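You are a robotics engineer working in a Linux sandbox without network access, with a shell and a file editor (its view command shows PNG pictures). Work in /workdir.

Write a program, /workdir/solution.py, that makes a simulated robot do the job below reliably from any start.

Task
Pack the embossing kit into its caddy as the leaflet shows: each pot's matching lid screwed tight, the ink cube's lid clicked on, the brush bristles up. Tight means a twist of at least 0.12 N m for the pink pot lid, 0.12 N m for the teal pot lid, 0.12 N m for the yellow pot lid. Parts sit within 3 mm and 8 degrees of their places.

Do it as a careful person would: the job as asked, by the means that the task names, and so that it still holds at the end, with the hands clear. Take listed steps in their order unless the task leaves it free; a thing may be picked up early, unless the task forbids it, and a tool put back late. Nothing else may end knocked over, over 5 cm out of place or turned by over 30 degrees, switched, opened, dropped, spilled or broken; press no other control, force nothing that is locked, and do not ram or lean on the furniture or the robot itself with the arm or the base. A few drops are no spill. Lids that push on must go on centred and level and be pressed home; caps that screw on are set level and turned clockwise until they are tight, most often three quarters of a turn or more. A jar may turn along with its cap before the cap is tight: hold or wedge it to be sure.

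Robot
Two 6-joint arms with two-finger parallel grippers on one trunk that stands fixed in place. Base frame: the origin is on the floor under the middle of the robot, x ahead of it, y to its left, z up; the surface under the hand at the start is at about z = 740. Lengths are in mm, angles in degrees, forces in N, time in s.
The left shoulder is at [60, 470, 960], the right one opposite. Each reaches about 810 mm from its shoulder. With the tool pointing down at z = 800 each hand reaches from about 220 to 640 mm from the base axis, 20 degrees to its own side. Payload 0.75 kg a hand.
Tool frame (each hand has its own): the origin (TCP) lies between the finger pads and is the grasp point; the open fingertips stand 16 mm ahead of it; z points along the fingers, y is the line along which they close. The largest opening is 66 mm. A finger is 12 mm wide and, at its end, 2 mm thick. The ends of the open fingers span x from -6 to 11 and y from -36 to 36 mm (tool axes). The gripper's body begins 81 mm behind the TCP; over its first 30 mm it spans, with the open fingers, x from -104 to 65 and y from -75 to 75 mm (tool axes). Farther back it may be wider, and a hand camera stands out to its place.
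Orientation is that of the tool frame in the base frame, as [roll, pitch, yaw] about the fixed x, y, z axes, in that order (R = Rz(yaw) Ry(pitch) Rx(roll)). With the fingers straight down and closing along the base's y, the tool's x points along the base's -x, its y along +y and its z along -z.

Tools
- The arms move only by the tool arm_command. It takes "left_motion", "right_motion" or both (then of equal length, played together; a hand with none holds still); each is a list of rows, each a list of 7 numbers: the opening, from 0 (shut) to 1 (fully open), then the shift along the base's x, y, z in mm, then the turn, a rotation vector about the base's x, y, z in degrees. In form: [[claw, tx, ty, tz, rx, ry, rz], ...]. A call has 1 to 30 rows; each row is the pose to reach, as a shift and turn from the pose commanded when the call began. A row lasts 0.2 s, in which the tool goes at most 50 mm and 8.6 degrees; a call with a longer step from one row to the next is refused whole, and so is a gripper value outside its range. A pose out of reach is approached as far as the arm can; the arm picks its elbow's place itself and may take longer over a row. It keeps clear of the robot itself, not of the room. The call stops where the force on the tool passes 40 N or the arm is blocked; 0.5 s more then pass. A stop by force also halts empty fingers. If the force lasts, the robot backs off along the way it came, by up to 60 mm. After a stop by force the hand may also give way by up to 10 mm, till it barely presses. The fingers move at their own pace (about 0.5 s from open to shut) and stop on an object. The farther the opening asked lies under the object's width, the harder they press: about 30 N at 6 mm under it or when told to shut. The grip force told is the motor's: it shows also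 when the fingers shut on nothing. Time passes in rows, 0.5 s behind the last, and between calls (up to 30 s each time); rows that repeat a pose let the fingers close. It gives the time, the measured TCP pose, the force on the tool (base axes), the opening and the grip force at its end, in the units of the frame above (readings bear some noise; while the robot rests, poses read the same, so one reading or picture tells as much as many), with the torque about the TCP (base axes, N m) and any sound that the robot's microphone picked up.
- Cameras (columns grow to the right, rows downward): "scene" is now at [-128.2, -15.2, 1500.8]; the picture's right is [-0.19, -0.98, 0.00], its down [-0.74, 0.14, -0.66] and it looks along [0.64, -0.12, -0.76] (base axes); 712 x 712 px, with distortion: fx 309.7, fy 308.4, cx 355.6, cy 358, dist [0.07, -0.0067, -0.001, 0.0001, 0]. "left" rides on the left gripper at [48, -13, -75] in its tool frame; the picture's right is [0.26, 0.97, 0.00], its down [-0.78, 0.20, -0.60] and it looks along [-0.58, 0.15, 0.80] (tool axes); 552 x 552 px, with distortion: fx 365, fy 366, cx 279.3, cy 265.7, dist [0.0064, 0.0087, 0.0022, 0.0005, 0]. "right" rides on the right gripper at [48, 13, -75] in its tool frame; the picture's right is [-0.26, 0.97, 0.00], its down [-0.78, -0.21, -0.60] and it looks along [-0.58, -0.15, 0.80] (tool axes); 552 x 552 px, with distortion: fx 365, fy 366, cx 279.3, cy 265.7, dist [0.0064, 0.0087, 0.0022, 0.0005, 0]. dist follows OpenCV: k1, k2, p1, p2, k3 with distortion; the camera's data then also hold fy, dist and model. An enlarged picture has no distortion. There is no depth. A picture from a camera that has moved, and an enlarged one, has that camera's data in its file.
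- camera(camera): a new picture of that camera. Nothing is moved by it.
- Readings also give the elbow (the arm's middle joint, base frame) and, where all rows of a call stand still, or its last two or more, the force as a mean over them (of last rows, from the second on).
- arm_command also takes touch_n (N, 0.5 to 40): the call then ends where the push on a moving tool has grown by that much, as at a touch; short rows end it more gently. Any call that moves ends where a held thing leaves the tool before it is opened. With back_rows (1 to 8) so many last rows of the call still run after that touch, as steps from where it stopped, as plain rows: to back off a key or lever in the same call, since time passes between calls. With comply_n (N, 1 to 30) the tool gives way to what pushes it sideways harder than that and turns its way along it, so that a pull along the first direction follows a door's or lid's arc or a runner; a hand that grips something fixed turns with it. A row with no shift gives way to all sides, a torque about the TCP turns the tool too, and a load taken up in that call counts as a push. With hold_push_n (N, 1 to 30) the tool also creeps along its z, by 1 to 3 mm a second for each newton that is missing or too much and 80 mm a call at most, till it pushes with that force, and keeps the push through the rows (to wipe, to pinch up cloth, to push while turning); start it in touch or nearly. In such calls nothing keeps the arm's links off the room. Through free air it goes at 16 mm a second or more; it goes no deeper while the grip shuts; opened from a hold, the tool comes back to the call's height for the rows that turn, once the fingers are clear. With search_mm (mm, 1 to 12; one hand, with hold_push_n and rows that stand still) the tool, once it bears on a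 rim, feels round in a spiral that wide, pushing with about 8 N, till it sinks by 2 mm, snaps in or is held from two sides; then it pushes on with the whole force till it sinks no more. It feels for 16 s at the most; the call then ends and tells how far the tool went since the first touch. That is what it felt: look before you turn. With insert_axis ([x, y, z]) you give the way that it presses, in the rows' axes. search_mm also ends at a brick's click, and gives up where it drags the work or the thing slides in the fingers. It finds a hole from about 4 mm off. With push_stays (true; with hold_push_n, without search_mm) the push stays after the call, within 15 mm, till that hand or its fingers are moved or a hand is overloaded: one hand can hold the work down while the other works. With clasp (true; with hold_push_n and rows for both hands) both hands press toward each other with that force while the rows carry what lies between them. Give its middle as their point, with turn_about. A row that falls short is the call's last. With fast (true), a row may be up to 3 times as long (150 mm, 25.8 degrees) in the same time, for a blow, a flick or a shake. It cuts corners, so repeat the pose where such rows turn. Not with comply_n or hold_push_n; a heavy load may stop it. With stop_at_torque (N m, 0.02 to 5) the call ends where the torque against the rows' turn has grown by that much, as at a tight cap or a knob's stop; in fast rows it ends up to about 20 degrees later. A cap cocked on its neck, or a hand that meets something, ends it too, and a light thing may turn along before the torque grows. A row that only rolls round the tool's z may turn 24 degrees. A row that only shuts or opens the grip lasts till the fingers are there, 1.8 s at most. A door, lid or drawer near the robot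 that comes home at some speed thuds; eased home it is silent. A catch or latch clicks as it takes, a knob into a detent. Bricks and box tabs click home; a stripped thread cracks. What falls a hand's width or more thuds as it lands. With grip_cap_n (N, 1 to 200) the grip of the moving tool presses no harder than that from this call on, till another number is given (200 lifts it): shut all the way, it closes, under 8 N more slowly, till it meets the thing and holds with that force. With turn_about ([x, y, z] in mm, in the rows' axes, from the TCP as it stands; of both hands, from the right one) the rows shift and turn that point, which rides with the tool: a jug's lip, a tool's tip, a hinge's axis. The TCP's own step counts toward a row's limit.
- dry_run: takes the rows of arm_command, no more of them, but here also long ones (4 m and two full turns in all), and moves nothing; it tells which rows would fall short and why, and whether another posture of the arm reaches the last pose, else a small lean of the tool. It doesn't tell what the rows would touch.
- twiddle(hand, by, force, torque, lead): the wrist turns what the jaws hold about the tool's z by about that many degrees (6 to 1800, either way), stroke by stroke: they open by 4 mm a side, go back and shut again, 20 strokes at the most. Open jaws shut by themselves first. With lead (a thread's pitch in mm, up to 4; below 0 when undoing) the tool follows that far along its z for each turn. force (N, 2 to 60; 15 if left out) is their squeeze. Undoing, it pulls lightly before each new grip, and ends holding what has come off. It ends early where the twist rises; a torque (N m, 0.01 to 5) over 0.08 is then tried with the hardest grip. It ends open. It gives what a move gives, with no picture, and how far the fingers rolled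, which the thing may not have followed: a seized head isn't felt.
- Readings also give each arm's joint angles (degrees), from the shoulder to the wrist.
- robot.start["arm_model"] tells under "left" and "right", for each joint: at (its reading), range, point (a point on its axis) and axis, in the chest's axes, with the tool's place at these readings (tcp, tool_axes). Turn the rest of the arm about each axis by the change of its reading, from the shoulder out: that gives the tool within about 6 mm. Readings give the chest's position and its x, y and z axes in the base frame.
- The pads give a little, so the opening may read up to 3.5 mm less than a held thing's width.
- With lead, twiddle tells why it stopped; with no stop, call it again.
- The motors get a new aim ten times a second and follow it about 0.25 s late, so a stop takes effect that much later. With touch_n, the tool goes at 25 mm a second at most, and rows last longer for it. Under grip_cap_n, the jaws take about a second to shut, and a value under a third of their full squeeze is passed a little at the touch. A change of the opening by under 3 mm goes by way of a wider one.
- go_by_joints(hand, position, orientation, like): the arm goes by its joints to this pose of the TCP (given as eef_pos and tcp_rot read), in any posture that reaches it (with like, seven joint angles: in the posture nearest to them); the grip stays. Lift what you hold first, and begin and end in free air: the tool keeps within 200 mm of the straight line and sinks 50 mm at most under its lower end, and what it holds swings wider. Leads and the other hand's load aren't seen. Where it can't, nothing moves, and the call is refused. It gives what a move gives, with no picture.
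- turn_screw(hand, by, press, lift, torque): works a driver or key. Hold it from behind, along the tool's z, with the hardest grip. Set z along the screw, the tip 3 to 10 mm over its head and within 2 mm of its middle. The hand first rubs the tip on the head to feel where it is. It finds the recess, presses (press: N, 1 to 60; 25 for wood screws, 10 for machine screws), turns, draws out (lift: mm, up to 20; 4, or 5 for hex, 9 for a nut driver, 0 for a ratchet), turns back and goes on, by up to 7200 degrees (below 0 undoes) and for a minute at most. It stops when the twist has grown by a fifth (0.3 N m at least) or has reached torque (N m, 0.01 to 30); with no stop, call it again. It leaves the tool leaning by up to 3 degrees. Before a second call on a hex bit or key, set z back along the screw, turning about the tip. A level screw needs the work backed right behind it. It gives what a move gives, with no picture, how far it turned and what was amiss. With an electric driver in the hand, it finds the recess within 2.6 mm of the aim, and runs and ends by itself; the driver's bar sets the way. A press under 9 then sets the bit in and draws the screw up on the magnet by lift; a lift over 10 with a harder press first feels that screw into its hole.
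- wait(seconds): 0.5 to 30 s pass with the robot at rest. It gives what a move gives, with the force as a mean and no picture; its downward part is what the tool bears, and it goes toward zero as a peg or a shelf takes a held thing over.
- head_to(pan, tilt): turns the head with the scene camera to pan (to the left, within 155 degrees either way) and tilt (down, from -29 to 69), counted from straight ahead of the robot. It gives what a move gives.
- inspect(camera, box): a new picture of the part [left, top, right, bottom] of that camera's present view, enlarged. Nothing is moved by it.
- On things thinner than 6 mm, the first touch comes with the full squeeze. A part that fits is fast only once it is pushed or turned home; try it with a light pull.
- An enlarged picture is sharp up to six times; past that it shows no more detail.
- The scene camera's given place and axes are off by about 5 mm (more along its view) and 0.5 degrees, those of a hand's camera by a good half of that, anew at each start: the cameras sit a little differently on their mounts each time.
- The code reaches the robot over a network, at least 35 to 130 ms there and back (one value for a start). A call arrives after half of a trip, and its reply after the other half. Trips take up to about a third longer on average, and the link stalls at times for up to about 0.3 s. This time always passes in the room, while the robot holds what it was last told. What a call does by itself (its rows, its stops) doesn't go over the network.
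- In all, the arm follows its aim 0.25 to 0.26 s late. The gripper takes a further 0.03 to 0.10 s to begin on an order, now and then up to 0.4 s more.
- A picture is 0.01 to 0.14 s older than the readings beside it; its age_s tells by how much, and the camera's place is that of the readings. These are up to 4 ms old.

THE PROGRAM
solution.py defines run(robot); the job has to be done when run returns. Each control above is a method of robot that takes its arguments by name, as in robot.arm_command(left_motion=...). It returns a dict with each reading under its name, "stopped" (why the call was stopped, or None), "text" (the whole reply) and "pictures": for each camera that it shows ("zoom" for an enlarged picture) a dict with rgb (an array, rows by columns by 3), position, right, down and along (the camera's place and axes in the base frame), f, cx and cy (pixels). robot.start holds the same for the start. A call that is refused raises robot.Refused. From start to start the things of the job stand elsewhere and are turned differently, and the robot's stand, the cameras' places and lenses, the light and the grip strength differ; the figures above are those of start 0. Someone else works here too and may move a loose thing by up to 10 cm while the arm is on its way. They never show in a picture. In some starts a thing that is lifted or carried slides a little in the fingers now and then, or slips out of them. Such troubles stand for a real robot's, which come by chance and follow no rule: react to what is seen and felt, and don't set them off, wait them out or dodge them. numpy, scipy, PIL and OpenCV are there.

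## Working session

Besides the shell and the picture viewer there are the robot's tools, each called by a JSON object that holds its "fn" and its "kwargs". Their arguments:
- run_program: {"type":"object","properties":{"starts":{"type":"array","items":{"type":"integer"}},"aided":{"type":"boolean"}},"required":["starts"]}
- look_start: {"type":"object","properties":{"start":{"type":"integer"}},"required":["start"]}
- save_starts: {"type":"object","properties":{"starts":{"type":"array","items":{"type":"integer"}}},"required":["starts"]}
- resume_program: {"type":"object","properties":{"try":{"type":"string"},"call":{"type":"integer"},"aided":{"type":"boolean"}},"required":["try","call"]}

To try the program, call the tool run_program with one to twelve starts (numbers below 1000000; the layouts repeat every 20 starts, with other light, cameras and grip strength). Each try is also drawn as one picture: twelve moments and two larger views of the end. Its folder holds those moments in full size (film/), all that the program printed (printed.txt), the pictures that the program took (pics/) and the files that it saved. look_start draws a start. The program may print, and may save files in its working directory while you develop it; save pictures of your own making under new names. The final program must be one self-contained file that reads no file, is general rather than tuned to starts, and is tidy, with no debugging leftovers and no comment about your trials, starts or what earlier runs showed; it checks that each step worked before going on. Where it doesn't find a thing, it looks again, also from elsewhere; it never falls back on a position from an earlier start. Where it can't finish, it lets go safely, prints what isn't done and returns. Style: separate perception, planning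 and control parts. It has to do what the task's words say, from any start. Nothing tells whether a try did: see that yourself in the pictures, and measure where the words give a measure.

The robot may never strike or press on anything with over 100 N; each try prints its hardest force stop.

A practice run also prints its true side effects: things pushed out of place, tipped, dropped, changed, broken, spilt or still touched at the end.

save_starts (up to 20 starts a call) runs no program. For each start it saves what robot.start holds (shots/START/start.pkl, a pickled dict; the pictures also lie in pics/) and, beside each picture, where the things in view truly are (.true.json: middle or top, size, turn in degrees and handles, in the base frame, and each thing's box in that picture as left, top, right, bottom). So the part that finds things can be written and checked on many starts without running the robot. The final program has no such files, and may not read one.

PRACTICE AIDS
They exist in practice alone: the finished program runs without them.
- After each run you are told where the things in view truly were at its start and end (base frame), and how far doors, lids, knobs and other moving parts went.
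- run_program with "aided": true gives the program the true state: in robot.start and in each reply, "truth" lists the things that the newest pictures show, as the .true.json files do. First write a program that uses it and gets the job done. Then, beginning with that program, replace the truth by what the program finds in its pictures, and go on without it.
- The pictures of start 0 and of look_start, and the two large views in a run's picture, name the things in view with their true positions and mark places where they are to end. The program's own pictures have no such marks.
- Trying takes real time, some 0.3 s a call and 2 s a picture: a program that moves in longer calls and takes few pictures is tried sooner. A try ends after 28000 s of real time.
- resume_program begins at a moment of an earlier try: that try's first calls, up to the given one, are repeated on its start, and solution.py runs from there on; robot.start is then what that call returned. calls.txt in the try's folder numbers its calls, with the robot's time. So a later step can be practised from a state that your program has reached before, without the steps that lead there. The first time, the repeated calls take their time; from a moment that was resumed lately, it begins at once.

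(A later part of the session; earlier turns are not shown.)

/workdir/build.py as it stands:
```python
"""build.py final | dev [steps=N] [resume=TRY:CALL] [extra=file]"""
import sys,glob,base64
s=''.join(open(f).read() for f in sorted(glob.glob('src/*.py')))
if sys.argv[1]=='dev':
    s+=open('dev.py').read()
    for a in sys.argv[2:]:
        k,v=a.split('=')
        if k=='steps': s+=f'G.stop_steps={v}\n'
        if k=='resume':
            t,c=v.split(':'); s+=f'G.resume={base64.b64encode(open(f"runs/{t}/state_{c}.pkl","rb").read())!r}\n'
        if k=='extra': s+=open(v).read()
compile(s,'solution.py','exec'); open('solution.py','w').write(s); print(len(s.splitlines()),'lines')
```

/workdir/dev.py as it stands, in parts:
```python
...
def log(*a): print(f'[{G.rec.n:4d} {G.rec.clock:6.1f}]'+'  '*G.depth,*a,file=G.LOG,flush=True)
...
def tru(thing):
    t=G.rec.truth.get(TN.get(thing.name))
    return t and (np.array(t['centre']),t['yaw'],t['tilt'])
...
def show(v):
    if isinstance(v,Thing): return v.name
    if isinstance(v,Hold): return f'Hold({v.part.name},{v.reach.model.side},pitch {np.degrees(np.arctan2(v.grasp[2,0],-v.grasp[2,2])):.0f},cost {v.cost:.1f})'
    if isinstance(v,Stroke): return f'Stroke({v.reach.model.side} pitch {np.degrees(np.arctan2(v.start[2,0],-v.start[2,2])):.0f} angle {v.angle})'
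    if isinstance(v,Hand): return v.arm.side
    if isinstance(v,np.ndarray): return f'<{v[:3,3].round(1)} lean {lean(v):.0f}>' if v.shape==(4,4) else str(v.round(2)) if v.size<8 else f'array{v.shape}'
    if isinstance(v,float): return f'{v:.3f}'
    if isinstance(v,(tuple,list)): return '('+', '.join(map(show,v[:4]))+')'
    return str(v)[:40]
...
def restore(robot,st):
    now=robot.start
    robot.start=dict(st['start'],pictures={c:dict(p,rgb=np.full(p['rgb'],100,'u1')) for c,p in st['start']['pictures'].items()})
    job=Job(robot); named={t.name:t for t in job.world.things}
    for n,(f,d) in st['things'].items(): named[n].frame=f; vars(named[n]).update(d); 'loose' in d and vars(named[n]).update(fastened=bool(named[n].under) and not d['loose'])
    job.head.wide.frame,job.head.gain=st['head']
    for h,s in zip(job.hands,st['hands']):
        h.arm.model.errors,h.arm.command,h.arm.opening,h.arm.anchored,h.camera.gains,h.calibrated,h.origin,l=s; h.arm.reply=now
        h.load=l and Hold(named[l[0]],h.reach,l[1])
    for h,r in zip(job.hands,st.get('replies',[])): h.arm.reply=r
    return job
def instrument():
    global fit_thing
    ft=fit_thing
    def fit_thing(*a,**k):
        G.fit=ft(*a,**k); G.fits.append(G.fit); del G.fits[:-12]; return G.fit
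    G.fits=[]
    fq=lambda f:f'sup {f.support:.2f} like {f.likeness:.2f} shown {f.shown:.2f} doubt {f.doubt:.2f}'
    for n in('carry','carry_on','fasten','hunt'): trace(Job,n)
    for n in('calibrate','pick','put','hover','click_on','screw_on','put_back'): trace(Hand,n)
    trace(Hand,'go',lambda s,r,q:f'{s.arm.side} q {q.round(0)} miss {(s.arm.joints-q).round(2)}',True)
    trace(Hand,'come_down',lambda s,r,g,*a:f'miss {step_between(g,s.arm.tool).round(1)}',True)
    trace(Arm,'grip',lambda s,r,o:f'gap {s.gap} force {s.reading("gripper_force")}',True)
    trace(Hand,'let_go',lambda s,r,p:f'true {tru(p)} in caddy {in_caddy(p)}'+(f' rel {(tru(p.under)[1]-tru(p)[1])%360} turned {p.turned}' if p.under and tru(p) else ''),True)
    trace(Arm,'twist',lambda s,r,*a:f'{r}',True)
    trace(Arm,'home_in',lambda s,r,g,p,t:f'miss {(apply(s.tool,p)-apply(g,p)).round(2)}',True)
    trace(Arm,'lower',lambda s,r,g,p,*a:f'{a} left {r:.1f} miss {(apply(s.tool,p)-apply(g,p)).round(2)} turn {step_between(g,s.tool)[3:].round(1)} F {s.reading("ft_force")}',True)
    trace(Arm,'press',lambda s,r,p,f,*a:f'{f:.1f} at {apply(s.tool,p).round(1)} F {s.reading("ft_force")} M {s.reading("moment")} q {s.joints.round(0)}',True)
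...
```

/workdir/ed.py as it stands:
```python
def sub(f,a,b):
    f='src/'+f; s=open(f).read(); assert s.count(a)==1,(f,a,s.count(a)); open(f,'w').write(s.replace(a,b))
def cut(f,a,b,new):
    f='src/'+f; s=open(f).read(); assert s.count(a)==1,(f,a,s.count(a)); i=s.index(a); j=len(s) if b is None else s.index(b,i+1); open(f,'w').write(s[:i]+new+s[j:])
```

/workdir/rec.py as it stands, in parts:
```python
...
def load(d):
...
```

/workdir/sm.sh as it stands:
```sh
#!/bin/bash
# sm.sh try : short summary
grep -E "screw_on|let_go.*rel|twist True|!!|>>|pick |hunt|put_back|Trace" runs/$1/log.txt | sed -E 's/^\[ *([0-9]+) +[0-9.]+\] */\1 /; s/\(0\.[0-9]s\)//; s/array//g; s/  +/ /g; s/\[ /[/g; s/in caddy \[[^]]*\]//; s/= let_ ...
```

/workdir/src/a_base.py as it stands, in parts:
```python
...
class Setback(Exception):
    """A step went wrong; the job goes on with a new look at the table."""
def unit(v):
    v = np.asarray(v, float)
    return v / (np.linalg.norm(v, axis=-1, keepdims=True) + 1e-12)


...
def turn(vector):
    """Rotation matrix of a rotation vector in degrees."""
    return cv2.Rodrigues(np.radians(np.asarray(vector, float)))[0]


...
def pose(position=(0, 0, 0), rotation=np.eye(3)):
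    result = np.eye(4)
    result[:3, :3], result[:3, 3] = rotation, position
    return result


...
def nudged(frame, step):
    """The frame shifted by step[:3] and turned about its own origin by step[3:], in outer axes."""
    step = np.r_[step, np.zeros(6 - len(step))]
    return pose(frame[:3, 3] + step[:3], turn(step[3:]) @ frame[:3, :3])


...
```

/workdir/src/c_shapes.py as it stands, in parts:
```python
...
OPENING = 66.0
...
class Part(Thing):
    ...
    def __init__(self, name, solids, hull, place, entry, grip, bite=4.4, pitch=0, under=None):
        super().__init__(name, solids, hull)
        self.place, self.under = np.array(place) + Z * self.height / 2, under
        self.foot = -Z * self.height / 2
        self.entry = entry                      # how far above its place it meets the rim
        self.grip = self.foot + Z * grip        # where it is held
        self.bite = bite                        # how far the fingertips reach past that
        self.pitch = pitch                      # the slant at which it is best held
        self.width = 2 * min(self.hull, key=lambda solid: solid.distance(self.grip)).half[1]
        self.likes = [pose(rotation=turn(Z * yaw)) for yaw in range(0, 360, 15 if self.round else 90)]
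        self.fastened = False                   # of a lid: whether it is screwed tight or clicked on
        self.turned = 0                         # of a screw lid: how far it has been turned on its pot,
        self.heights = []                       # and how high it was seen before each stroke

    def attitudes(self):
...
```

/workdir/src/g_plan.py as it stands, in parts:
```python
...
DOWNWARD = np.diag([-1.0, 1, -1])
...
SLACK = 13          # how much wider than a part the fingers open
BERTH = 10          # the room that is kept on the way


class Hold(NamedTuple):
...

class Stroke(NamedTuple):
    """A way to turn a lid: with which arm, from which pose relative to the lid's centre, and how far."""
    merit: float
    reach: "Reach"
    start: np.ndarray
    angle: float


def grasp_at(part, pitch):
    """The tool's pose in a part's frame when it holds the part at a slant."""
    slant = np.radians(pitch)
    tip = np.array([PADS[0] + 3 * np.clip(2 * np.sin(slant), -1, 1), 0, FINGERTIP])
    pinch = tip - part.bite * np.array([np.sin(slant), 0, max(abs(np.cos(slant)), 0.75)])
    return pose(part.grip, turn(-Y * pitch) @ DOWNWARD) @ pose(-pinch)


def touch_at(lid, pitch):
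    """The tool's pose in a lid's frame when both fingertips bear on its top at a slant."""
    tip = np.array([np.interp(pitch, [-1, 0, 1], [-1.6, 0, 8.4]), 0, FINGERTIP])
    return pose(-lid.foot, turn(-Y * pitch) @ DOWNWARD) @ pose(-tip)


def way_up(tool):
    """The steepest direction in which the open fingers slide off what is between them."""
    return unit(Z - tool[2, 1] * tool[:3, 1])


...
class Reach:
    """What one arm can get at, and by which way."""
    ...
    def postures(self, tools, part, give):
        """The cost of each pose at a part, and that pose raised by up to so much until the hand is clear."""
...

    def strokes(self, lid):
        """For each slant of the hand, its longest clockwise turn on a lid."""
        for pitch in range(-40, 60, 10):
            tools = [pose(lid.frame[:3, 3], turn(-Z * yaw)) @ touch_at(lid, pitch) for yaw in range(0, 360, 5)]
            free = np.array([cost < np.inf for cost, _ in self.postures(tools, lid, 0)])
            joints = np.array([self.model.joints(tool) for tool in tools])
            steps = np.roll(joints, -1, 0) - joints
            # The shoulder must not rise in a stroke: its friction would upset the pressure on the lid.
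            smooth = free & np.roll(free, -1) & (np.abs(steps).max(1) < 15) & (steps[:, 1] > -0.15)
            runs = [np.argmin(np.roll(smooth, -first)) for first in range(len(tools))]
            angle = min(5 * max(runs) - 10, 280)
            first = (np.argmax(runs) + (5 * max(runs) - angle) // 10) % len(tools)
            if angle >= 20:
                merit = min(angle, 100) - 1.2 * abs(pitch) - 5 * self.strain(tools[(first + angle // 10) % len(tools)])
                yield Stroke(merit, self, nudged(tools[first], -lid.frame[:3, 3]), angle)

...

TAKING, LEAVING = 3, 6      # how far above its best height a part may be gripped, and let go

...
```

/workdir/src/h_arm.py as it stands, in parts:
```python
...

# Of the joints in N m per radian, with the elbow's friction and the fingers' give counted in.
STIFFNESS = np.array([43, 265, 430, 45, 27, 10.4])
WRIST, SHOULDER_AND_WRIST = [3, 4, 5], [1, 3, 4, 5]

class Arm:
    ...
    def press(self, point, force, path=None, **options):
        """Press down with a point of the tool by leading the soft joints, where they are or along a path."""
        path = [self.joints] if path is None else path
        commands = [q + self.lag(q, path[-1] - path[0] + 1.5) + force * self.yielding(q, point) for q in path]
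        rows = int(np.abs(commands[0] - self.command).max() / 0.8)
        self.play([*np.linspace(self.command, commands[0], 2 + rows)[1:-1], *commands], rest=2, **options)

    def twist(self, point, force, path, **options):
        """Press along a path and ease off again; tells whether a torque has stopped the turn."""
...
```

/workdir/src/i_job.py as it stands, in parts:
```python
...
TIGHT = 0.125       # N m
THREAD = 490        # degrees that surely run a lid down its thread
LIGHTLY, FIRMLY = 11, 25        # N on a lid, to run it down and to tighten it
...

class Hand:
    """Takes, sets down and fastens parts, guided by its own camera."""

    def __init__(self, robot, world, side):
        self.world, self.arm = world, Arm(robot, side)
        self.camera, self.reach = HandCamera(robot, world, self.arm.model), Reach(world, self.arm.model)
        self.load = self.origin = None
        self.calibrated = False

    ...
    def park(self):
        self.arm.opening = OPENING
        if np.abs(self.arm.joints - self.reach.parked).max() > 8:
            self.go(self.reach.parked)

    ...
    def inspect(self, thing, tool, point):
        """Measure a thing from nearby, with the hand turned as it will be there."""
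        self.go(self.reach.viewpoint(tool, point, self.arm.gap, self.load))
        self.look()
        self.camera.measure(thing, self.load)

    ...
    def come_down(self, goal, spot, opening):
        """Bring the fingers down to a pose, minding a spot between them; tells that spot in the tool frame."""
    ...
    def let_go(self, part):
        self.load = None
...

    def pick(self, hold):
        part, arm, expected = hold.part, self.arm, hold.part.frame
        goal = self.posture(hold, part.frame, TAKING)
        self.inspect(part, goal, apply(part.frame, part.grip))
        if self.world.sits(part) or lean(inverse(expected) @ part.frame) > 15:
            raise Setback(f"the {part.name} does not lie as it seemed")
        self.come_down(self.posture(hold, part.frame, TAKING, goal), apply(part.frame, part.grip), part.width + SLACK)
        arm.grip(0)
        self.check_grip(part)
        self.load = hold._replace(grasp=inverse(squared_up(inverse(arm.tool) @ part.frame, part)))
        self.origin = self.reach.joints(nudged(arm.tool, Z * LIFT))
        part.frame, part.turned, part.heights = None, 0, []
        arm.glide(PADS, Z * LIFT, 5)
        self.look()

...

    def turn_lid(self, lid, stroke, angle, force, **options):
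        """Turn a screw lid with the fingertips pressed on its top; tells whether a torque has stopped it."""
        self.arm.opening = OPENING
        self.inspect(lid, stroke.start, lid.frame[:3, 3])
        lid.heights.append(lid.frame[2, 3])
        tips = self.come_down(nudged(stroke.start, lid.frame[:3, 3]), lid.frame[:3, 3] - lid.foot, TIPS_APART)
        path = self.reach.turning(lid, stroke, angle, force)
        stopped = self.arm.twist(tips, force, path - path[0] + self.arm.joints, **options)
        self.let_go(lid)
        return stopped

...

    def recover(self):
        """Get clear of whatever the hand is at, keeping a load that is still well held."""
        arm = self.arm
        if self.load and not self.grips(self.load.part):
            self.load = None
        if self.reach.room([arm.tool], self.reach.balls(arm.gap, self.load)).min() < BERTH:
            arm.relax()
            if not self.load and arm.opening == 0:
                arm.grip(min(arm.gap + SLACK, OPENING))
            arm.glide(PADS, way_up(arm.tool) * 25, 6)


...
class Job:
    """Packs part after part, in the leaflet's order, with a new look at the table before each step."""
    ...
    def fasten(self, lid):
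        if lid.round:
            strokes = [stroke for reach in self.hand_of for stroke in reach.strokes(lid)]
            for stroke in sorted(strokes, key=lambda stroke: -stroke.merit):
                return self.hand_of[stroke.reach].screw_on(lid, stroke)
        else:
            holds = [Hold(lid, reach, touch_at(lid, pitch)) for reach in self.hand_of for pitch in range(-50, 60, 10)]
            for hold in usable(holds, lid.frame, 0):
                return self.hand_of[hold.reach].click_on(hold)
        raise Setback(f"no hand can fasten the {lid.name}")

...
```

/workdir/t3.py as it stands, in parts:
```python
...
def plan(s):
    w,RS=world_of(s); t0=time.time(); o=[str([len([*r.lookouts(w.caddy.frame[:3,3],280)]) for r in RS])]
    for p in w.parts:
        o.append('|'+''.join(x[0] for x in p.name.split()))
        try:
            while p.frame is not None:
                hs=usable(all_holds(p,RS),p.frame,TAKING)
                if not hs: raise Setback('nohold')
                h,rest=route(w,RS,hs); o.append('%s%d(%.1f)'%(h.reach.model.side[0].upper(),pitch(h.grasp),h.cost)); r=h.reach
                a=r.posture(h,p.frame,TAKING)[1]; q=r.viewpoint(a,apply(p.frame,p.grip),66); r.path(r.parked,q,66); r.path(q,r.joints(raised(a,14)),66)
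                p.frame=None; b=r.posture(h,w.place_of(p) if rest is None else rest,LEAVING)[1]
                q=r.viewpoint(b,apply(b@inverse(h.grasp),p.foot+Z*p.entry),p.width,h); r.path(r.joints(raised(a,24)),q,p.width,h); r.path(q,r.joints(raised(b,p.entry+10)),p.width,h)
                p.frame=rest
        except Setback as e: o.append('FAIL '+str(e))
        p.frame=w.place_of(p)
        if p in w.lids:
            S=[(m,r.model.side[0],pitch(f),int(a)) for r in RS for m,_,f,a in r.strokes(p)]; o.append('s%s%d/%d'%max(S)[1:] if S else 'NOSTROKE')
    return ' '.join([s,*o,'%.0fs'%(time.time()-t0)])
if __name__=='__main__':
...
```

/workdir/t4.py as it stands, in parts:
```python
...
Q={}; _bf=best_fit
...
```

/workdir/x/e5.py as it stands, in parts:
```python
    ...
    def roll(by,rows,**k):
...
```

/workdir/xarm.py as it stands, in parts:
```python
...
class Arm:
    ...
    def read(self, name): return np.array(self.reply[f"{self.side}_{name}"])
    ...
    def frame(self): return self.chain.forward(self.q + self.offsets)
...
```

```bash
cd /workdir && cat > /tmp/e.py <<'E'
from ed import *
cut('g_plan.py','class Stroke(NamedTuple):','def grasp_at','''class Stroke(NamedTuple):
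    """A way to turn a lid: with which arm, and through which poses relative to the lid's centre."""
    reach: "Reach"
    tools: list
    cost: float


''')
sub('g_plan.py',"BERTH = 10          # the room that is kept on the way\n","BERTH = 10          # the room that is kept on the way\nSTRIDE = 6          # degrees from one pose of a stroke to the next\n")
cut('g_plan.py','    def strokes(self, lid):','TAKING, LEAVING = 3','''    def long_strokes(self, lid):
        """For each slant of the hand, its longest clockwise turn on a lid."""
        for pitch in range(-40, 60, 10):
            tools = [pose(rotation=turn(-Z * yaw)) @ touch_at(lid, pitch) for yaw in range(0, 360, STRIDE)]
            costs = np.array([cost for cost, _ in self.postures(on_lid(lid, tools), lid, 0)])
            joints = np.array([self.model.joints(tool) for tool in on_lid(lid, tools)])
            steps = np.roll(joints, -1, 0) - joints
            # The shoulder must not rise in such a stroke: its friction would upset the pressure on the lid.
            smooth = (costs + np.roll(costs, -1) < np.inf) & (np.abs(steps).max(1) < 18) & (steps[:, 1] > -0.2)
            runs = [np.argmin(np.roll(smooth, -first)) for first in range(len(tools))]
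            strides = min(max(runs) - 1, 45)
            chosen = (np.argmax(runs) + (max(runs) - strides) // 2 + np.arange(strides + 1)) % len(tools)
            if strides > 2:
                cost = 1.2 * abs(pitch) + 5 * np.median(costs[chosen]) - min(strides * STRIDE, 100)
                yield Stroke(self, [tools[i] for i in chosen], cost)

    def firm_strokes(self, lid):
        """Short turns in which the hand swings upright about the line from the shoulder to the lid.

        That levers the arm up against the friction of its joints, which about doubles the pressure on the lid.
        """
        x, y, z = unit(lid.frame[:3, 3] - self.model.chain.shoulder)
        bearing, yaws = np.degrees(np.arctan2(y, x)), np.arange(36, -1, -STRIDE)
        along = np.hypot(x, y) * np.cos(np.radians(yaws))
        for slant in np.radians(range(15, 45, 5)):
            sines = np.minimum(np.sin(slant - np.arcsin(z)) / np.hypot(along, z), 1)
            pitches = np.degrees(np.arcsin(sines) + np.arctan2(z, along))
            tools = [pose(rotation=turn(Z * (bearing + yaw))) @ touch_at(lid, pitch) for yaw, pitch in zip(yaws, pitches)]
            cost = max(cost for cost, _ in self.postures(on_lid(lid, tools), lid, 0))
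            stretch = max(58 - self.model.joints(on_lid(lid, tools)[0])[2], 0)
            if cost < np.inf:
                yield Stroke(self, tools, cost + stretch / 10)


''')
sub('g_plan.py','def way_up(tool):','''def on_lid(lid, tools):
    return [nudged(tool, lid.frame[:3, 3]) for tool in tools]


def way_up(tool):''')
cut('h_arm.py','# Of the joints in N m','WRIST, SHOULDER','''# Of the joints in N m per radian. Those beyond the shoulder count as stiffer, since its friction spares them load.
STIFFNESS = np.array([43, 265, 300, 120, 100, 20])
''')
sub('h_arm.py','path[-1] - path[0] + 1.5','path[-1] - path[0] + 4')
sub('c_shapes.py','''        self.turned = 0                         # of a screw lid: how far it has been turned on its pot,
        self.heights = []                       # and how high it was seen before each stroke
''','''        self.turned = 0                         # of a screw lid: how far it has been turned on its pot,
        self.heights = {}                       # and how high it was seen at such angles
''')
sub('i_job.py','None, 0, []','None, 0, {}')
cut('i_job.py','THREAD = 490','class Hand:','''THREAD = 450        # degrees that run a lid down its thread
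LIGHTLY, FIRMLY = 11, 22        # N on a lid, to run it down and to tighten it
TIPS_APART = 32     # the opening with which both fingertips bear on a lid


def is_run_down(lid):
    """Whether a screw lid has been seen to sink along its thread, and no further in its last quarter turn."""
    earlier = [height for turned, height in lid.heights.items() if THREAD <= turned <= lid.turned - 90]
    now = lid.heights.get(lid.turned)
    return bool(earlier and now) and lid.heights[0] - now > 2.3 and earlier[-1] - now < 0.4


''')
cut('i_job.py','    def turn_lid(self','    def recover','''    def look_at_lid(self, lid, stroke):
        self.arm.opening = OPENING
        self.inspect(lid, stroke.tools[0], lid.frame[:3, 3])

    def turn_lid(self, lid, tools, force, **options):
        """Turn a screw lid with the fingertips pressed on its top; tells whether a torque has stopped it."""
        tools = on_lid(lid, tools)
        tips = self.come_down(tools[0], lid.frame[:3, 3] - lid.foot, TIPS_APART)
        path = np.array([self.reach.joints(tool) for tool in tools])
        stopped = self.arm.twist(tips, force, path - path[0] + self.arm.joints, **options)
        self.let_go(lid)
        return stopped

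    def run_down(self, lid, stroke):
        """Turn a screw lid until it sinks no further."""
        limit = lid.turned + THREAD + 180
        while lid.turned < limit:
            self.look_at_lid(lid, stroke)
            lid.heights[lid.turned] = lid.frame[2, 3]
            if is_run_down(lid):
                return
            tools = stroke.tools[:max(THREAD - lid.turned, 90) // STRIDE + 1]
            self.turn_lid(lid, tools, LIGHTLY)
            lid.turned += STRIDE * (len(tools) - 1)
        raise Setback(f"the {lid.name} does not run down its thread")

    def tighten(self, lid, stroke):
        """Screw a lid tight. The pressure on it wedges the pot against the floor of its well.

        Pot and fingers then slip only beyond the twist that is asked for. Where the joints' friction hides
        that twist, three full strokes therefore stand for it.
        """
        for options in ({}, *[{"stop_at_torque": TIGHT}] * 2):
            self.look_at_lid(lid, stroke)
            if self.turn_lid(lid, stroke.tools, FIRMLY, **options):
                break
        lid.fastened = True

''')
cut('i_job.py','        if lid.round:\n            strokes','        else:\n            holds','''        if lid.round:
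            plan, act = (Reach.firm_strokes, Hand.tighten) if is_run_down(lid) else (Reach.long_strokes, Hand.run_down)
            strokes = [stroke for reach in self.hand_of for stroke in plan(reach, lid)]
            for stroke in sorted(strokes, key=lambda stroke: stroke.cost):
                return act(self.hand_of[stroke.reach], lid, stroke)
''')
s=open('dev.py').read()
s=s.replace("pitch {np.degrees(np.arctan2(v.start[2,0],-v.start[2,2])):.0f} angle {v.angle})","pitch {np.degrees(np.arctan2(v.tools[-1][2,0],-v.tools[-1][2,2])):.0f} angle {STRIDE*(len(v.tools)-1)})")
s=s.replace("'click_on','screw_on'","'click_on','run_down','tighten'")
s=s.replace("    job.head.wide.frame,job.head.gain=st['head']\n","    for p in job.world.parts:\n        if not isinstance(p.heights,dict): p.heights={}\n    job.head.wide.frame,job.head.gain=st['head']\n")
open('dev.py','w').write(s)
s=open('t3.py').read()
i=s.index("            S=[(m,"); j=s.index("    return ' '.join")
s=s[:i]+'''            for f,c in((Reach.long_strokes,'s'),(Reach.firm_strokes,'f')):
                S=sorted((x for r in RS for x in f(r,p)),key=lambda x:x.cost)
                if not S: o.append('NOSTROKE'); continue
                x=S[0]; Q=np.array([x.reach.joints(t) for t in on_lid(p,x.tools)]); o.append(f'{c}{x.reach.model.side[0]}{-pitch(x.tools[-1])}/'+(str(6*len(Q)-6) if c=='s' else f'{Q[0,2]:.0f},{Q[-1,4]:.0f}{(Q[-1]-Q[0])[1:3].round(1)}'))
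'''+s[j:]
open('t3.py','w').write(s)
E
PYTHONPATH=. python /tmp/e.py && sed -i 's/screw_on/run_down\\|tighten/' sm.sh; cat sm.sh; python build.py final && ls /tmp/w2*.pkl | wc -l && python t3.py | sed 's/|pp.*|pl/|pl/; s/|ic.*//'
```

```text
#!/bin/bash
# sm.sh try : short summary
grep -E "run_down\|tighten|let_go.*rel|twist True|!!|>>|pick |hunt|put_back|Trace" runs/$1/log.txt | sed -E 's/^\[ *([0-9]+) +[0-9.]+\] */\1 /; s/\(0\.[0-9]s\)//; s/array//g; s/  +/ /g; s/\[ /[/g; s/in caddy \[[^]]*\]//; s/= let_go true//' | cut -c1-130
1833 lines
10
20 [29, 179] |pl R0(0.3) sr0/270 fr15/100,38[-0.2 -0.6] |tl R0(0.1) sr0/270 fr15/91,42[-0.2 -0.6] |yl L-20(1.1) sr0/270 fr15/78,48[-0.1 -0.7] 
21 [147, 72] |pl R-20(0.8) sl0/270 fl15/93,41[-0.2 -0.6] |tl R-30(1.7) sl0/270 fl15/79,47[-0.1 -0.7] |yl R0(0.1) L-20(1.3) sl0/270 fl15/61,56[ 0.1 -0.9] 
22 [22, 194] |pl R0(0.1) sr0/270 fr15/106,35[-0.3 -0.6] |tl R0(0.1) sr0/270 fr15/93,41[-0.2 -0.6] |yl R0(0.4) sr0/270 fr15/76,49[-0.1 -0.7] 
23 [129, 79] |pl R-20(0.8) sr0/270 fr15/69,52[-0.  -0.8] |tl R-20(1.2) sl0/270 fl15/70,52[-0.  -0.8] |yl R-30(1.8) sl0/270 fl15/87,44[-0.1 -0.6] 
24 [162, 148] |pl L-20(1.7) sl0/270 fr15/61,56[ 0.1 -0.9] |tl R-20(0.7) sl0/270 fl15/79,48[-0.1 -0.7] |yl R-20(0.9) sl10/66 fl20/63,50[-0.3 -1. ] 
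25 [69, 193] |pl R0(0.1) sr0/270 fl15/66,54[ 0.  -0.8] |tl R10(0.5) sr0/270 fr15/79,48[-0.1 -0.7] |yl R10(0.6) sr0/270 fr15/74,50[-0.  -0.8] 
26 [31, 124] |pl R0(0.1) sr0/270 fr15/80,47[-0.1 -0.7] |tl R0(0.3) sr0/270 fr15/71,51[-0.  -0.8] |yl R-10(0.4) sr10/78 fr15/57,58[ 0.1 -1. ] 
27 [111, 136] |pl R0(0.3) sr0/270 fr15/68,53[ 0.  -0.8] |tl R0(0.1) sr0/270 fr15/76,49[-0.1 -0.7] |yl R0(0.3) sr0/270 fl15/72,51[-0.  -0.8] 
28 [48, 120] |pl R-30(1.5) sl30/42 fl30/58,41[-1.5 -1.5] |tl R-20(0.9) sr20/60 fr25/64,44[-0.8 -1.1] |yl R0(0.4) sr0/270 fr15/67,53[ 0.  -0.8] 
29 [99, 138] |pl R30(1.6) sl0/270 fl15/61,56[ 0.1 -0.9] |tl R-10(0.5) sr10/78 fr15/57,58[ 0.1 -1. ] |yl R0(0.1) sr0/270 fr15/77,49[-0.1 -0.7] 
30 [127, 49] |pl R-20(0.6) L-10(0.4) sl10/78 fl15/58,58[ 0.1 -1. ] |tl L-20(0.8) sl20/60 fl20/56,53[-0.2 -1.1] |yl R-20(1.0) sr20/60 fr25/63,44[-0.8 -1.2] 
31 [97, 69] |pl L-20(0.7) sl10/66 fl20/64,49[-0.3 -1. ] |tl L-20(1.1) sl30/42 fl30/59,40[-1.5 -1.4] |yl R-20(1.0) sr20/48 fr25/60,46[-0.8 -1.2] 
32 [49, 141] |pl R-20(1.0) sl30/48 fl30/61,40[-1.5 -1.4] |tl R10(0.7) sr10/84 fr15/59,57[ 0.1 -1. ] |yl R0(0.1) sr0/270 fr15/77,49[-0.1 -0.7] 
33 [132, 167] |pl R-20(0.9) sr0/270 fr15/99,38[-0.2 -0.6] |tl R-20(0.5) sr0/270 fl15/69,52[-0.  -0.8] |yl R20(1.0) sl0/270 fl15/81,47[-0.1 -0.7] 
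34 [44, 163] |pl R0(0.1) sr0/270 fr15/98,39[-0.2 -0.6] |tl R0(0.1) sr0/270 fr15/89,43[-0.1 -0.6] |yl R0(0.2) sr0/270 fr15/76,49[-0.1 -0.7] 
35 [54, 182] |pl R-10(0.5) sr10/90 fr15/60,57[ 0.1 -0.9] |tl R10(0.5) sr0/270 fr15/79,48[-0.1 -0.7] |yl R0(0.1) sr0/270 fr15/92,42[-0.2 -0.6] 
36 [14, 233] |pl R-30(1.5) sr0/270 fr15/85,45[-0.1 -0.7] |tl R10(0.4) sr0/270 fr15/102,37[-0.2 -0.6] |yl R0(0.3) sr0/270 fr15/116,31[-0.3 -0.5] 
37 [49, 81] |pl R0(0.3) sr0/270 fr15/68,53[ 0.  -0.8] |tl R-20(0.9) sr20/60 fr20/57,53[-0.2 -1.1] |yl R-30(1.5) sl10/66 fl20/64,49[-0.3 -1. ] 
38 [109, 186] |pl R0(0.3) sr0/270 fl15/76,49[-0.1 -0.7] |tl L-40(2.9) sr0/270 fl15/62,56[ 0.1 -0.9] |yl R-10(0.5) sr10/84 fr15/59,57[ 0.1 -1. ] 
39 [36, 114] |pl R-30(1.7) sr40/42 fl35/56,36[-2.5 -1.9] |tl R-20(0.8) sr20/42 fr25/58,47[-0.7 -1.3] |yl R-10(0.5) sr10/78 fr15/58,58[ 0.1 -1. ] 
```

```bash
cd /workdir && sed -i 's/run_down\\|tighten/run_down|tighten/' sm.sh && cat > /tmp/e.py <<'E'
from ed import *
cut('g_plan.py','        for slant in np.radians(range(15, 45, 5)):','TAKING, LEAVING = 3','''        for slant in range(15, 45, 5):
            sines = np.minimum(np.sin(np.radians(slant) - np.arcsin(z)) / np.hypot(along, z), 1)
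            pitches = np.degrees(np.arcsin(sines) + np.arctan2(z, along))
            tools = [touch_at(lid, pitch, bearing + yaw) for yaw, pitch in zip(yaws, pitches)]
            cost = max(cost for cost, _ in self.postures(on_lid(lid, tools), lid, 0))
            stretch = max(58 - self.model.joints(on_lid(lid, tools)[0])[2], 0)
            if cost < np.inf:
                yield Stroke(self, tools, cost + stretch / 10 + abs(slant - 20) / 25)


''')
sub('g_plan.py',"[pose(rotation=turn(-Z * yaw)) @ touch_at(lid, pitch) for yaw in range(0, 360, STRIDE)]","[touch_at(lid, pitch, -yaw) for yaw in range(0, 360, STRIDE)]")
sub('g_plan.py',"def touch_at(lid, pitch):","def touch_at(lid, pitch, yaw=0):")
sub('g_plan.py',"return pose(-lid.foot, turn(-Y * pitch) @ DOWNWARD) @ pose(-tip)","return pose(-lid.foot, turn(Z * yaw) @ turn(-Y * pitch) @ DOWNWARD) @ pose(-tip)")
E
PYTHONPATH=. python /tmp/e.py && python build.py final && python t3.py 36 39 31 22 | sed 's/|pp.*|pl/|pl/; s/|ic.*//' && python build.py dev
```

```text
1833 lines
36 [14, 233] |pl R-30(1.5) sr0/270 fr15/85,45[-0.1 -0.7] |tl R10(0.4) sr0/270 fr15/102,37[-0.2 -0.6] |yl R0(0.3) sr0/270 fr15/116,31[-0.3 -0.5] 
39 [36, 114] |pl R-30(1.7) sr40/42 fl35/56,36[-2.5 -1.9] |tl R-20(0.8) sr20/42 fr25/58,47[-0.7 -1.3] |yl R-10(0.5) sr10/78 fr20/66,48[-0.3 -0.9] 
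31 [97, 69] |pl L-20(0.7) sl10/66 fl20/64,49[-0.3 -1. ] |tl L-20(1.1) sl30/42 fl30/59,40[-1.5 -1.4] |yl R-20(1.0) sr20/48 fr25/60,46[-0.8 -1.2] 
22 [22, 194] |pl R0(0.1) sr0/270 fr15/106,35[-0.3 -0.6] |tl R0(0.1) sr0/270 fr15/93,41[-0.2 -0.6] |yl R0(0.4) sr0/270 fr15/76,49[-0.1 -0.7] 
1961 lines
```

{"fn": "run_program", "kwargs": {"starts": [56,50], "aided": true}}

```text
start 56: the program ran to its end; ended at 1425 s after 819 calls; force stops 0; side effects: none; picture: runs/042_start56/film.png
truly, at the start (base frame, mm): kit caddy middle [469.0, -200.0, 760.0], turned 178.0 degrees; pink powder pot middle [566.0, 169.0, 773.0], turned 120.0 degrees; teal powder pot middle [306.0, -287.0, 773.0], turned 10.0 degrees; yellow powder pot middle [445.0, -6.0, 773.0], turned 88.0 degrees; mini ink cube middle [304.0, 20.0, 763.0], turned 81.0 degrees; dusting brush middle [444.0, -458.0, 803.0], turned 88.0 degrees; pink pot lid middle [535.0, -8.0, 755.0], turned -165.0 degrees; teal pot lid middle [341.0, -564.0, 746.0], turned -123.0 degrees; yellow pot lid middle [370.0, -377.0, 755.0], turned -150.0 degrees; ink cube lid middle [510.0, -365.0, 755.0], turned 27.0 degrees; brush stand middle [444.0, -458.0, 760.0], turned -92.0 degrees; embossing kit project board middle [438.0, -143.0, 744.0], turned -92.0 degrees
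truly, at the end (base frame, mm): kit caddy middle [467.0, -205.0, 760.0], turned 177.0 degrees; pink powder pot middle [535.0, -241.0, 780.0], turned 167.0 degrees; teal powder pot middle [465.0, -237.0, 780.0], turned -171.0 degrees; yellow powder pot middle [395.0, -233.0, 780.0], turned -127.0 degrees; mini ink cube middle [504.0, -174.0, 770.0], turned -3.0 degrees; dusting brush middle [399.0, -169.0, 805.0], turned 115.0 degrees; pink pot lid middle [535.0, -241.0, 801.0], turned -167.0 degrees; teal pot lid middle [465.0, -237.0, 801.0], turned 20.0 degrees; yellow pot lid middle [395.0, -233.0, 801.0], turned -107.0 degrees; ink cube lid middle [504.0, -174.0, 784.0], turned -3.0 degrees; brush stand middle [443.0, -459.0, 760.0], turned -92.0 degrees
Setback: the pink lid does not run down its thread
Setback: the yellow lid does not run down its thread
Setback: the ink cube is not where it was
The kit is packed.
calls 819 clock 1424.1 cpu 60

start 50: the program ran to its end; ended at 1503 s after 921 calls; force stops 0; side effects: none; picture: runs/042_start50/film.png
truly, at the start (base frame, mm): kit caddy middle [488.0, 63.0, 760.0], turned -110.0 degrees; pink powder pot middle [311.0, 185.0, 773.0], turned 157.0 degrees; teal powder pot middle [540.0, 349.0, 769.0], turned -69.0 degrees; yellow powder pot middle [508.0, 246.0, 773.0], turned -163.0 degrees; mini ink cube middle [417.0, 294.0, 763.0], turned 16.0 degrees; dusting brush middle [431.0, -338.0, 803.0], turned 87.0 degrees; pink pot lid middle [579.0, -309.0, 752.0], turned 132.0 degrees; teal pot lid middle [319.0, -13.0, 755.0], turned -51.0 degrees; yellow pot lid middle [323.0, -184.0, 755.0], turned -21.0 degrees; ink cube lid middle [309.0, -102.0, 755.0], turned -59.0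 degrees; embossing kit project board middle [432.0, -23.0, 744.0], turned -93.0 degrees; brush stand middle [431.0, -338.0, 760.0], turned -93.0 degrees; embossing kit leaflet middle [732.0, -128.0, 873.0], turned -91.0 degrees
truly, at the end (base frame, mm): kit caddy middle [491.0, 58.0, 760.0], turned -111.0 degrees; pink powder pot middle [545.0, 112.0, 780.0], turned -175.0 degrees; teal powder pot middle [520.0, 46.0, 780.0], turned -48.0 degrees; yellow powder pot middle [495.0, -18.0, 780.0], turned -63.0 degrees; mini ink cube middle [474.0, 102.0, 770.0], turned -21.0 degrees; dusting brush middle [435.0, 4.0, 805.0], turned 176.0 degrees; pink pot lid middle [545.0, 112.0, 801.0], turned 168.0 degrees; teal pot lid middle [520.0, 46.0, 801.0], turned -52.0 degrees; yellow pot lid middle [495.0, -18.0, 801.0], turned 156.0 degrees; ink cube lid middle [474.0, 102.0, 784.0], turned -21.0 degrees; brush stand middle [430.0, -339.0, 760.0], turned -93.0 degrees
The kit is packed.
calls 921 clock 1503.2 cpu 56
```

```bash
cd /workdir; ./sm.sh 042_start56; ./sm.sh 042_start50 | grep -vE "turned ([1-3]?[0-9]?[1-9]|[1-3]?[1-9]0|[1-3]00) "; grep -a "measure .* lid" runs/042_start56/log.txt | cut -c1-140
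```

```text
60 pick left Hold(pink pot,left,pitch 0,cost 0.2)
89 pick right Hold(pink pot,right,pitch -20,cost 0.6)
124 pick right Hold(teal pot,right,pitch 10,cost 0.2)
162 pick right Hold(yellow pot,right,pitch -10,cost 0.3)
196 pick right Hold(pink lid,right,pitch -30,cost 1.5)
225  (([540., -232., 805.]), -137.0, 0)  rel 244.0 turned 0 
231 run_down right pink lid Stroke(right pitch 0 angle 270)
247  (([540., -233., 802.]), -46.0, 0)  rel 147.0 turned 0 
261  (([539., -233., 801.]), 140.0, 0)  rel 316.0 turned 270 
275  (([538., -234., 801.]), 67.0, 0)  rel 320.0 turned 450 
286  (([538., -234., 801.]), -22.0, 0)  rel 321.0 turned 540 
286 !! run_down the pink lid does not run down its thread
290 run_down right pink lid Stroke(right pitch 0 angle 270)
306  (([537., -238., 801.]), -61.0, 0)  rel 321.0 turned 630 
313 tighten right pink lid Stroke(right pitch -15 angle 36)
328  (([537., -239., 801.]), -97.0, 0)  rel 330.0 turned 720 
342  (([536., -239., 801.]), -131.0, 0)  rel 334.0 turned 720 
356  (([536., -239., 801.]), -167.0, 0)  rel 334.0 turned 720 
360 pick right Hold(teal lid,right,pitch 10,cost 0.4)
390  (([466., -234., 805.]), -79.0, 0)  rel 80.0 turned 0 
394 run_down right teal lid Stroke(right pitch 0 angle 270)
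412  (([466., -234., 802.]), 12.0, 0)  rel 345.0 turned 0 
432  (([465., -234., 801.]), -163.0, 0)  rel 153.0 turned 270 
449  (([465., -235., 801.]), 126.0, 0)  rel 156.0 turned 450 
456 tighten right teal lid Stroke(right pitch -15 angle 36)
471  (([465., -235., 801.]), 90.0, 0)  rel 170.0 turned 540 
485  (([465., -235., 801.]), 55.0, 0)  rel 169.0 turned 540 
499  (([465., -236., 801.]), 19.0, 0)  rel 170.0 turned 540 
503 pick right Hold(yellow lid,right,pitch 0,cost 0.3)
539  (([396., -232., 805.]), -135.0, 0)  rel 250.0 turned 0 
545 run_down right yellow lid Stroke(right pitch 0 angle 270)
564  (([395., -232., 802.]), -41.0, 0)  rel 153.0 turned 0 
582  (([395., -232., 801.]), 139.0, 0)  rel 318.0 turned 270 
600  (([395., -232., 801.]), 53.0, 0)  rel 322.0 turned 450 
619  (([395., -234., 801.]), -2.0, 0)  rel 324.0 turned 540 
619 !! run_down the yellow lid does not run down its thread
623 run_down right yellow lid Stroke(right pitch 0 angle 270)
631 tighten right yellow lid Stroke(right pitch -15 angle 36)
647  (([394., -234., 801.]), -38.0, 0)  rel 340.0 turned 630 
665  (([394., -235., 801.]), -73.0, 0)  rel 340.0 turned 630 
681  (([394., -235., 801.]), -107.0, 0)  rel 340.0 turned 630 
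685 pick right Hold(ink cube,right,pitch 0,cost 0.7)
688 !! measure the ink cube is not where it was
693 pick right Hold(ink cube,right,pitch 0,cost 0.7)
728 pick right Hold(ink cube lid,right,pitch 0,cost 0.1)
757  (([505., -174., 785.]), -2.0, 0)  rel 359.0 turned 0 
774 >> ['heard: snap']
776  (([504., -174., 784.]), -3.0, 0)  rel 0.0 turned 0 
780 pick right Hold(brush,right,pitch -20,cost 0.9)
819 put_back left
819 put_back right
57 pick left Hold(pink pot,left,pitch -10,cost 0.4)
91 pick left Hold(teal pot,left,pitch -20,cost 0.4)
124 pick left Hold(yellow pot,left,pitch -20,cost 0.9)
155 pick right Hold(pink lid,right,pitch -10,cost 0.5)
178  (([345., 62., 755.]), 143.0, 0)  rel 302.0 turned 0 
185 pick left Hold(pink lid,left,pitch -10,cost 0.4)
210  (([546., 114., 805.]), 158.0, 0)  rel 287.0 turned 0 
216 run_down left pink lid Stroke(left pitch -10 angle 78)
230  (([546., 114., 804.]), 80.0, 0)  rel 4.0 turned 0 
301  (([546., 114., 801.]), -22.0, 0)  rel 2.0 turned 468 
313  (([546., 114., 801.]), -94.0, 0)  rel 8.0 turned 546 
319 tighten left pink lid Stroke(left pitch -20 angle 36)
333  (([545., 114., 801.]), -130.0, 0)  rel 17.0 turned 624 
347  (([545., 113., 801.]), -162.0, 0)  rel 17.0 turned 624 
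359  (([544., 114., 801.]), 169.0, 0)  rel 16.0 turned 624 
363 pick left Hold(teal lid,left,pitch -20,cost 0.8)
391  (([520., 48., 805.]), -78.0, 0)  rel 274.0 turned 0 
398 run_down left teal lid Stroke(left pitch -20 angle 60)
412  (([521., 47., 804.]), -138.0, 0)  rel 333.0 turned 0 
513  (([521., 47., 801.]), 161.0, 0)  rel 346.0 turned 420 
527  (([522., 47., 801.]), 107.0, 0)  rel 348.0 turned 480 
542  (([521., 48., 801.]), 50.0, 0)  rel 348.0 turned 540 
549 tighten left teal lid Stroke(left pitch -20 angle 36)
566  (([520., 48., 801.]), 14.0, 0)  rel 4.0 turned 600 
580  (([521., 47., 801.]), -17.0, 0)  rel 4.0 turned 600 
593  (([520., 47., 801.]), -52.0, 0)  rel 4.0 turned 600 
598 pick right Hold(yellow lid,right,pitch -20,cost 1.0)
629  (([497., -17., 805.]), 65.0, 0)  rel 51.0 turned 0 
636 run_down right yellow lid Stroke(right pitch -20 angle 60)
648  (([496., -18., 804.]), 5.0, 0)  rel 110.0 turned 0 
730  (([495., -19., 801.]), -35.0, 0)  rel 122.0 turned 420 
742  (([495., -19., 801.]), -82.0, 0)  rel 124.0 turned 480 
753  (([495., -19., 801.]), -129.0, 0)  rel 123.0 turned 540 
760 tighten right yellow lid Stroke(right pitch -20 angle 36)
775  (([495., -17., 801.]), -154.0, 0)  rel 140.0 turned 600 
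787  (([495., -18., 801.]), 178.0, 0)  rel 141.0 turned 600 
797  (([495., -18., 801.]), 156.0, 0)  rel 141.0 turned 600 
802 pick left Hold(ink cube,left,pitch 0,cost 0.8)
832 pick left Hold(ink cube lid,left,pitch -20,cost 0.8)
858  (([474., 102., 785.]), -21.0, 0)  rel 0.0 turned 0 
875 >> ['heard: snap']
877  (([474., 102., 784.]), -21.0, 0)  rel 0.0 turned 0 
881 pick right Hold(brush,right,pitch -20,cost 0.8)
921 put_back left
921 put_back right
[ 199  398.3]       = measure pink lid sup 0.96 like 0.98 shown 1.00 doubt 0.01 at [532.6  -7.7 755.3] lean 0.0 ERR [-1.1 -0.7  0.5] tilt 0 
[ 234  457.6]       = measure pink lid sup 0.93 like 1.00 shown 1.00 doubt 0.00 at [ 537.5 -232.7  804.8] lean 0.0 ERR [ 0.1  0.4 -0.1] tilt
[ 250  496.3]       = measure pink lid sup 0.93 like 0.99 shown 1.00 doubt 0.00 at [ 537.5 -234.   803.3] lean 0.0 ERR [ 0.1 -0.6  1.4] tilt
[ 264  526.4]       = measure pink lid sup 0.92 like 0.99 shown 1.00 doubt 0.00 at [ 536.7 -234.   801.8] lean 0.0 ERR [-0.9 -0.6  0.8] tilt
[ 277  549.3]       = measure pink lid sup 0.92 like 1.00 shown 1.00 doubt 0.00 at [ 535.9 -235.4  801.3] lean 0.0 ERR [-0.9 -0.6  0.4] tilt
[ 293  581.5]       = measure pink lid sup 0.92 like 1.00 shown 1.00 doubt 0.00 at [ 535.6 -235.   800.9] lean 0.0 ERR [-0.9 -0.6 -0. ] tilt
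[ 308  606.8]       = measure pink lid sup 0.93 like 1.00 shown 1.00 doubt 0.00 at [ 534.8 -239.4  801.4] lean 0.0 ERR [-0.3 -0.4  0.5] tilt
[ 315  623.0]       = measure pink lid sup 0.84 like 1.00 shown 1.00 doubt 0.00 at [ 535.4 -239.1  801.3] lean 0.0 ERR [-0.3 -0.4  0.3] tilt
[ 330  645.1]       = measure pink lid sup 0.83 like 0.97 shown 1.00 doubt 0.00 at [ 534.8 -239.7  801.3] lean 0.0 ERR [-0.2 -1.4  0.4] tilt
[ 344  666.0]       = measure pink lid sup 0.87 like 0.90 shown 1.00 doubt 0.00 at [ 533.7 -239.6  801.3] lean 0.0 ERR [-0.2 -1.4  0.4] tilt
[ 362  695.4]       = measure teal lid sup 0.97 like 1.00 shown 1.00 doubt 0.00 at [ 339.  -565.9  746. ] lean 0.0 ERR [-2.8  1.4 -0.2] tilt
[ 397  749.3]       = measure teal lid sup 0.85 like 0.95 shown 1.00 doubt 0.00 at [ 463.2 -234.5  803.7] lean 0.0 ERR [-0.4 -0.1 -1.3] tilt
[ 415  789.1]       = measure teal lid sup 0.89 like 0.96 shown 1.00 doubt 0.00 at [ 462.8 -234.5  802.1] lean 0.0 ERR [-0.4 -0.1  0.1] tilt
[ 435  824.6]       = measure teal lid sup 0.90 like 0.95 shown 1.00 doubt 0.00 at [ 462.5 -234.5  800.7] lean 0.0 ERR [-1.4 -0.1 -0.3] tilt
[ 451  849.9]       = measure teal lid sup 0.87 like 0.95 shown 1.00 doubt 0.00 at [ 462.6 -236.3  800.4] lean 0.0 ERR [-0.8 -0.1 -0.6] tilt
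[ 458  865.2]       = measure teal lid sup 0.83 like 0.98 shown 1.00 doubt 0.00 at [ 463.6 -235.5  800.4] lean 0.0 ERR [-0.8 -0.1 -0.5] tilt
[ 473  886.8]       = measure teal lid sup 0.84 like 0.99 shown 1.00 doubt 0.00 at [ 463.1 -235.9  800.6] lean 0.0 ERR [ 0.2 -0.1 -0.4] tilt
[ 487  907.3]       = measure teal lid sup 0.84 like 0.97 shown 1.00 doubt 0.00 at [ 463.1 -235.8  800.3] lean 0.0 ERR [ 0.2 -0.1 -0.6] tilt
[ 505  935.3]       = measure yellow lid sup 0.88 like 1.00 shown 1.00 doubt 0.00 at [ 367.5 -378.3  754.9] lean 0.0 ERR [ 1.5 -0.3 -0.1] ti
[ 548  995.6]       = measure yellow lid sup 0.92 like 0.98 shown 1.00 doubt 0.00 at [ 393.  -232.5  804.8] lean 0.0 ERR [ 0.6 -0.7 -0.1] ti
[ 567 1036.2]       = measure yellow lid sup 0.92 like 0.98 shown 1.00 doubt 0.00 at [ 392.5 -233.1  803.1] lean 0.0 ERR [-0.5  0.3  1.2] ti
[ 585 1069.5]       = measure yellow lid sup 0.89 like 0.97 shown 1.00 doubt 0.00 at [ 392.5 -233.2  801.7] lean 0.0 ERR [-0.5  0.3  0.8] ti
[ 602 1095.9]       = measure yellow lid sup 0.92 like 0.98 shown 1.00 doubt 0.00 at [ 392.6 -233.2  801.2] lean 0.0 ERR [-0.5  0.3  0.3] ti
[ 626 1134.9]       = measure yellow lid sup 0.93 like 0.97 shown 1.00 doubt 0.00 at [ 391.9 -235.4  801.2] lean 0.0 ERR [ 0.6 -0.7  0.3] ti
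[ 633 1150.2]       = measure yellow lid sup 0.93 like 1.00 shown 1.00 doubt 0.00 at [ 392.3 -235.3  801.3] lean 0.0 ERR [ 0.6 -0.7  0.4] ti
[ 649 1172.3]       = measure yellow lid sup 0.89 like 1.00 shown 1.00 doubt 0.00 at [ 392.  -235.4  801.2] lean 0.0 ERR [-0.4 -0.7  0.3] ti
[ 667 1196.2]       = measure yellow lid sup 0.88 like 1.00 shown 1.00 doubt 0.00 at [ 391.6 -235.5  801.3] lean 0.0 ERR [-0.4 -0.7  0.4] ti
[ 730 1298.7]       = measure ink cube lid sup 0.87 like 0.87 shown 1.00 doubt 0.00 at [ 507.9 -366.7  755.1] lean 0.0 ERR [-0.4 -0.8  0.1] 
[ 765 1349.9]       = measure ink cube lid sup 0.98 like 0.93 shown 0.99 doubt 0.00 at [ 502.9 -174.7  786.2] lean 0.0 ERR [ 0.3 -0.1  1.3] 
```

```bash
cd /workdir; cat > x/e8.py <<'E'
REL0={'pink lid':230,'teal lid':110,'yellow lid':152}
def xrun(job):
    for lid in job.world.lids:
        stroke=min((s for r in job.hand_of for s in r.firm_strokes(lid)),key=lambda s:s.cost); hand=job.hand_of[stroke.reach]
        for h in job.hands:
            if h is not hand: h.park()
        for f in (14,16,18,26,26,28):
            hand.look_at_lid(lid,stroke); l0=tru(lid)[1]
            try: r=hand.turn_lid(lid,stroke.tools,f,stop_at_torque=TIGHT)
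            except Setback as e: r=str(e)[:70]; hand.recover()
            log(f'XX {lid.name} {show(stroke)} {f} N lid {(l0-tru(lid)[1]+20)%360-20:.0f} rel {360+(tru(lid.under)[1]-tru(lid)[1]-REL0[lid.name])%360:.0f} tilt {tru(lid)[2]} cad {tru(job.world.caddy)[0]} {r}')
Job.run=xrun
E
python build.py dev resume=031_start59:842 extra=x/e8.py
```

```text
1974 lines
```

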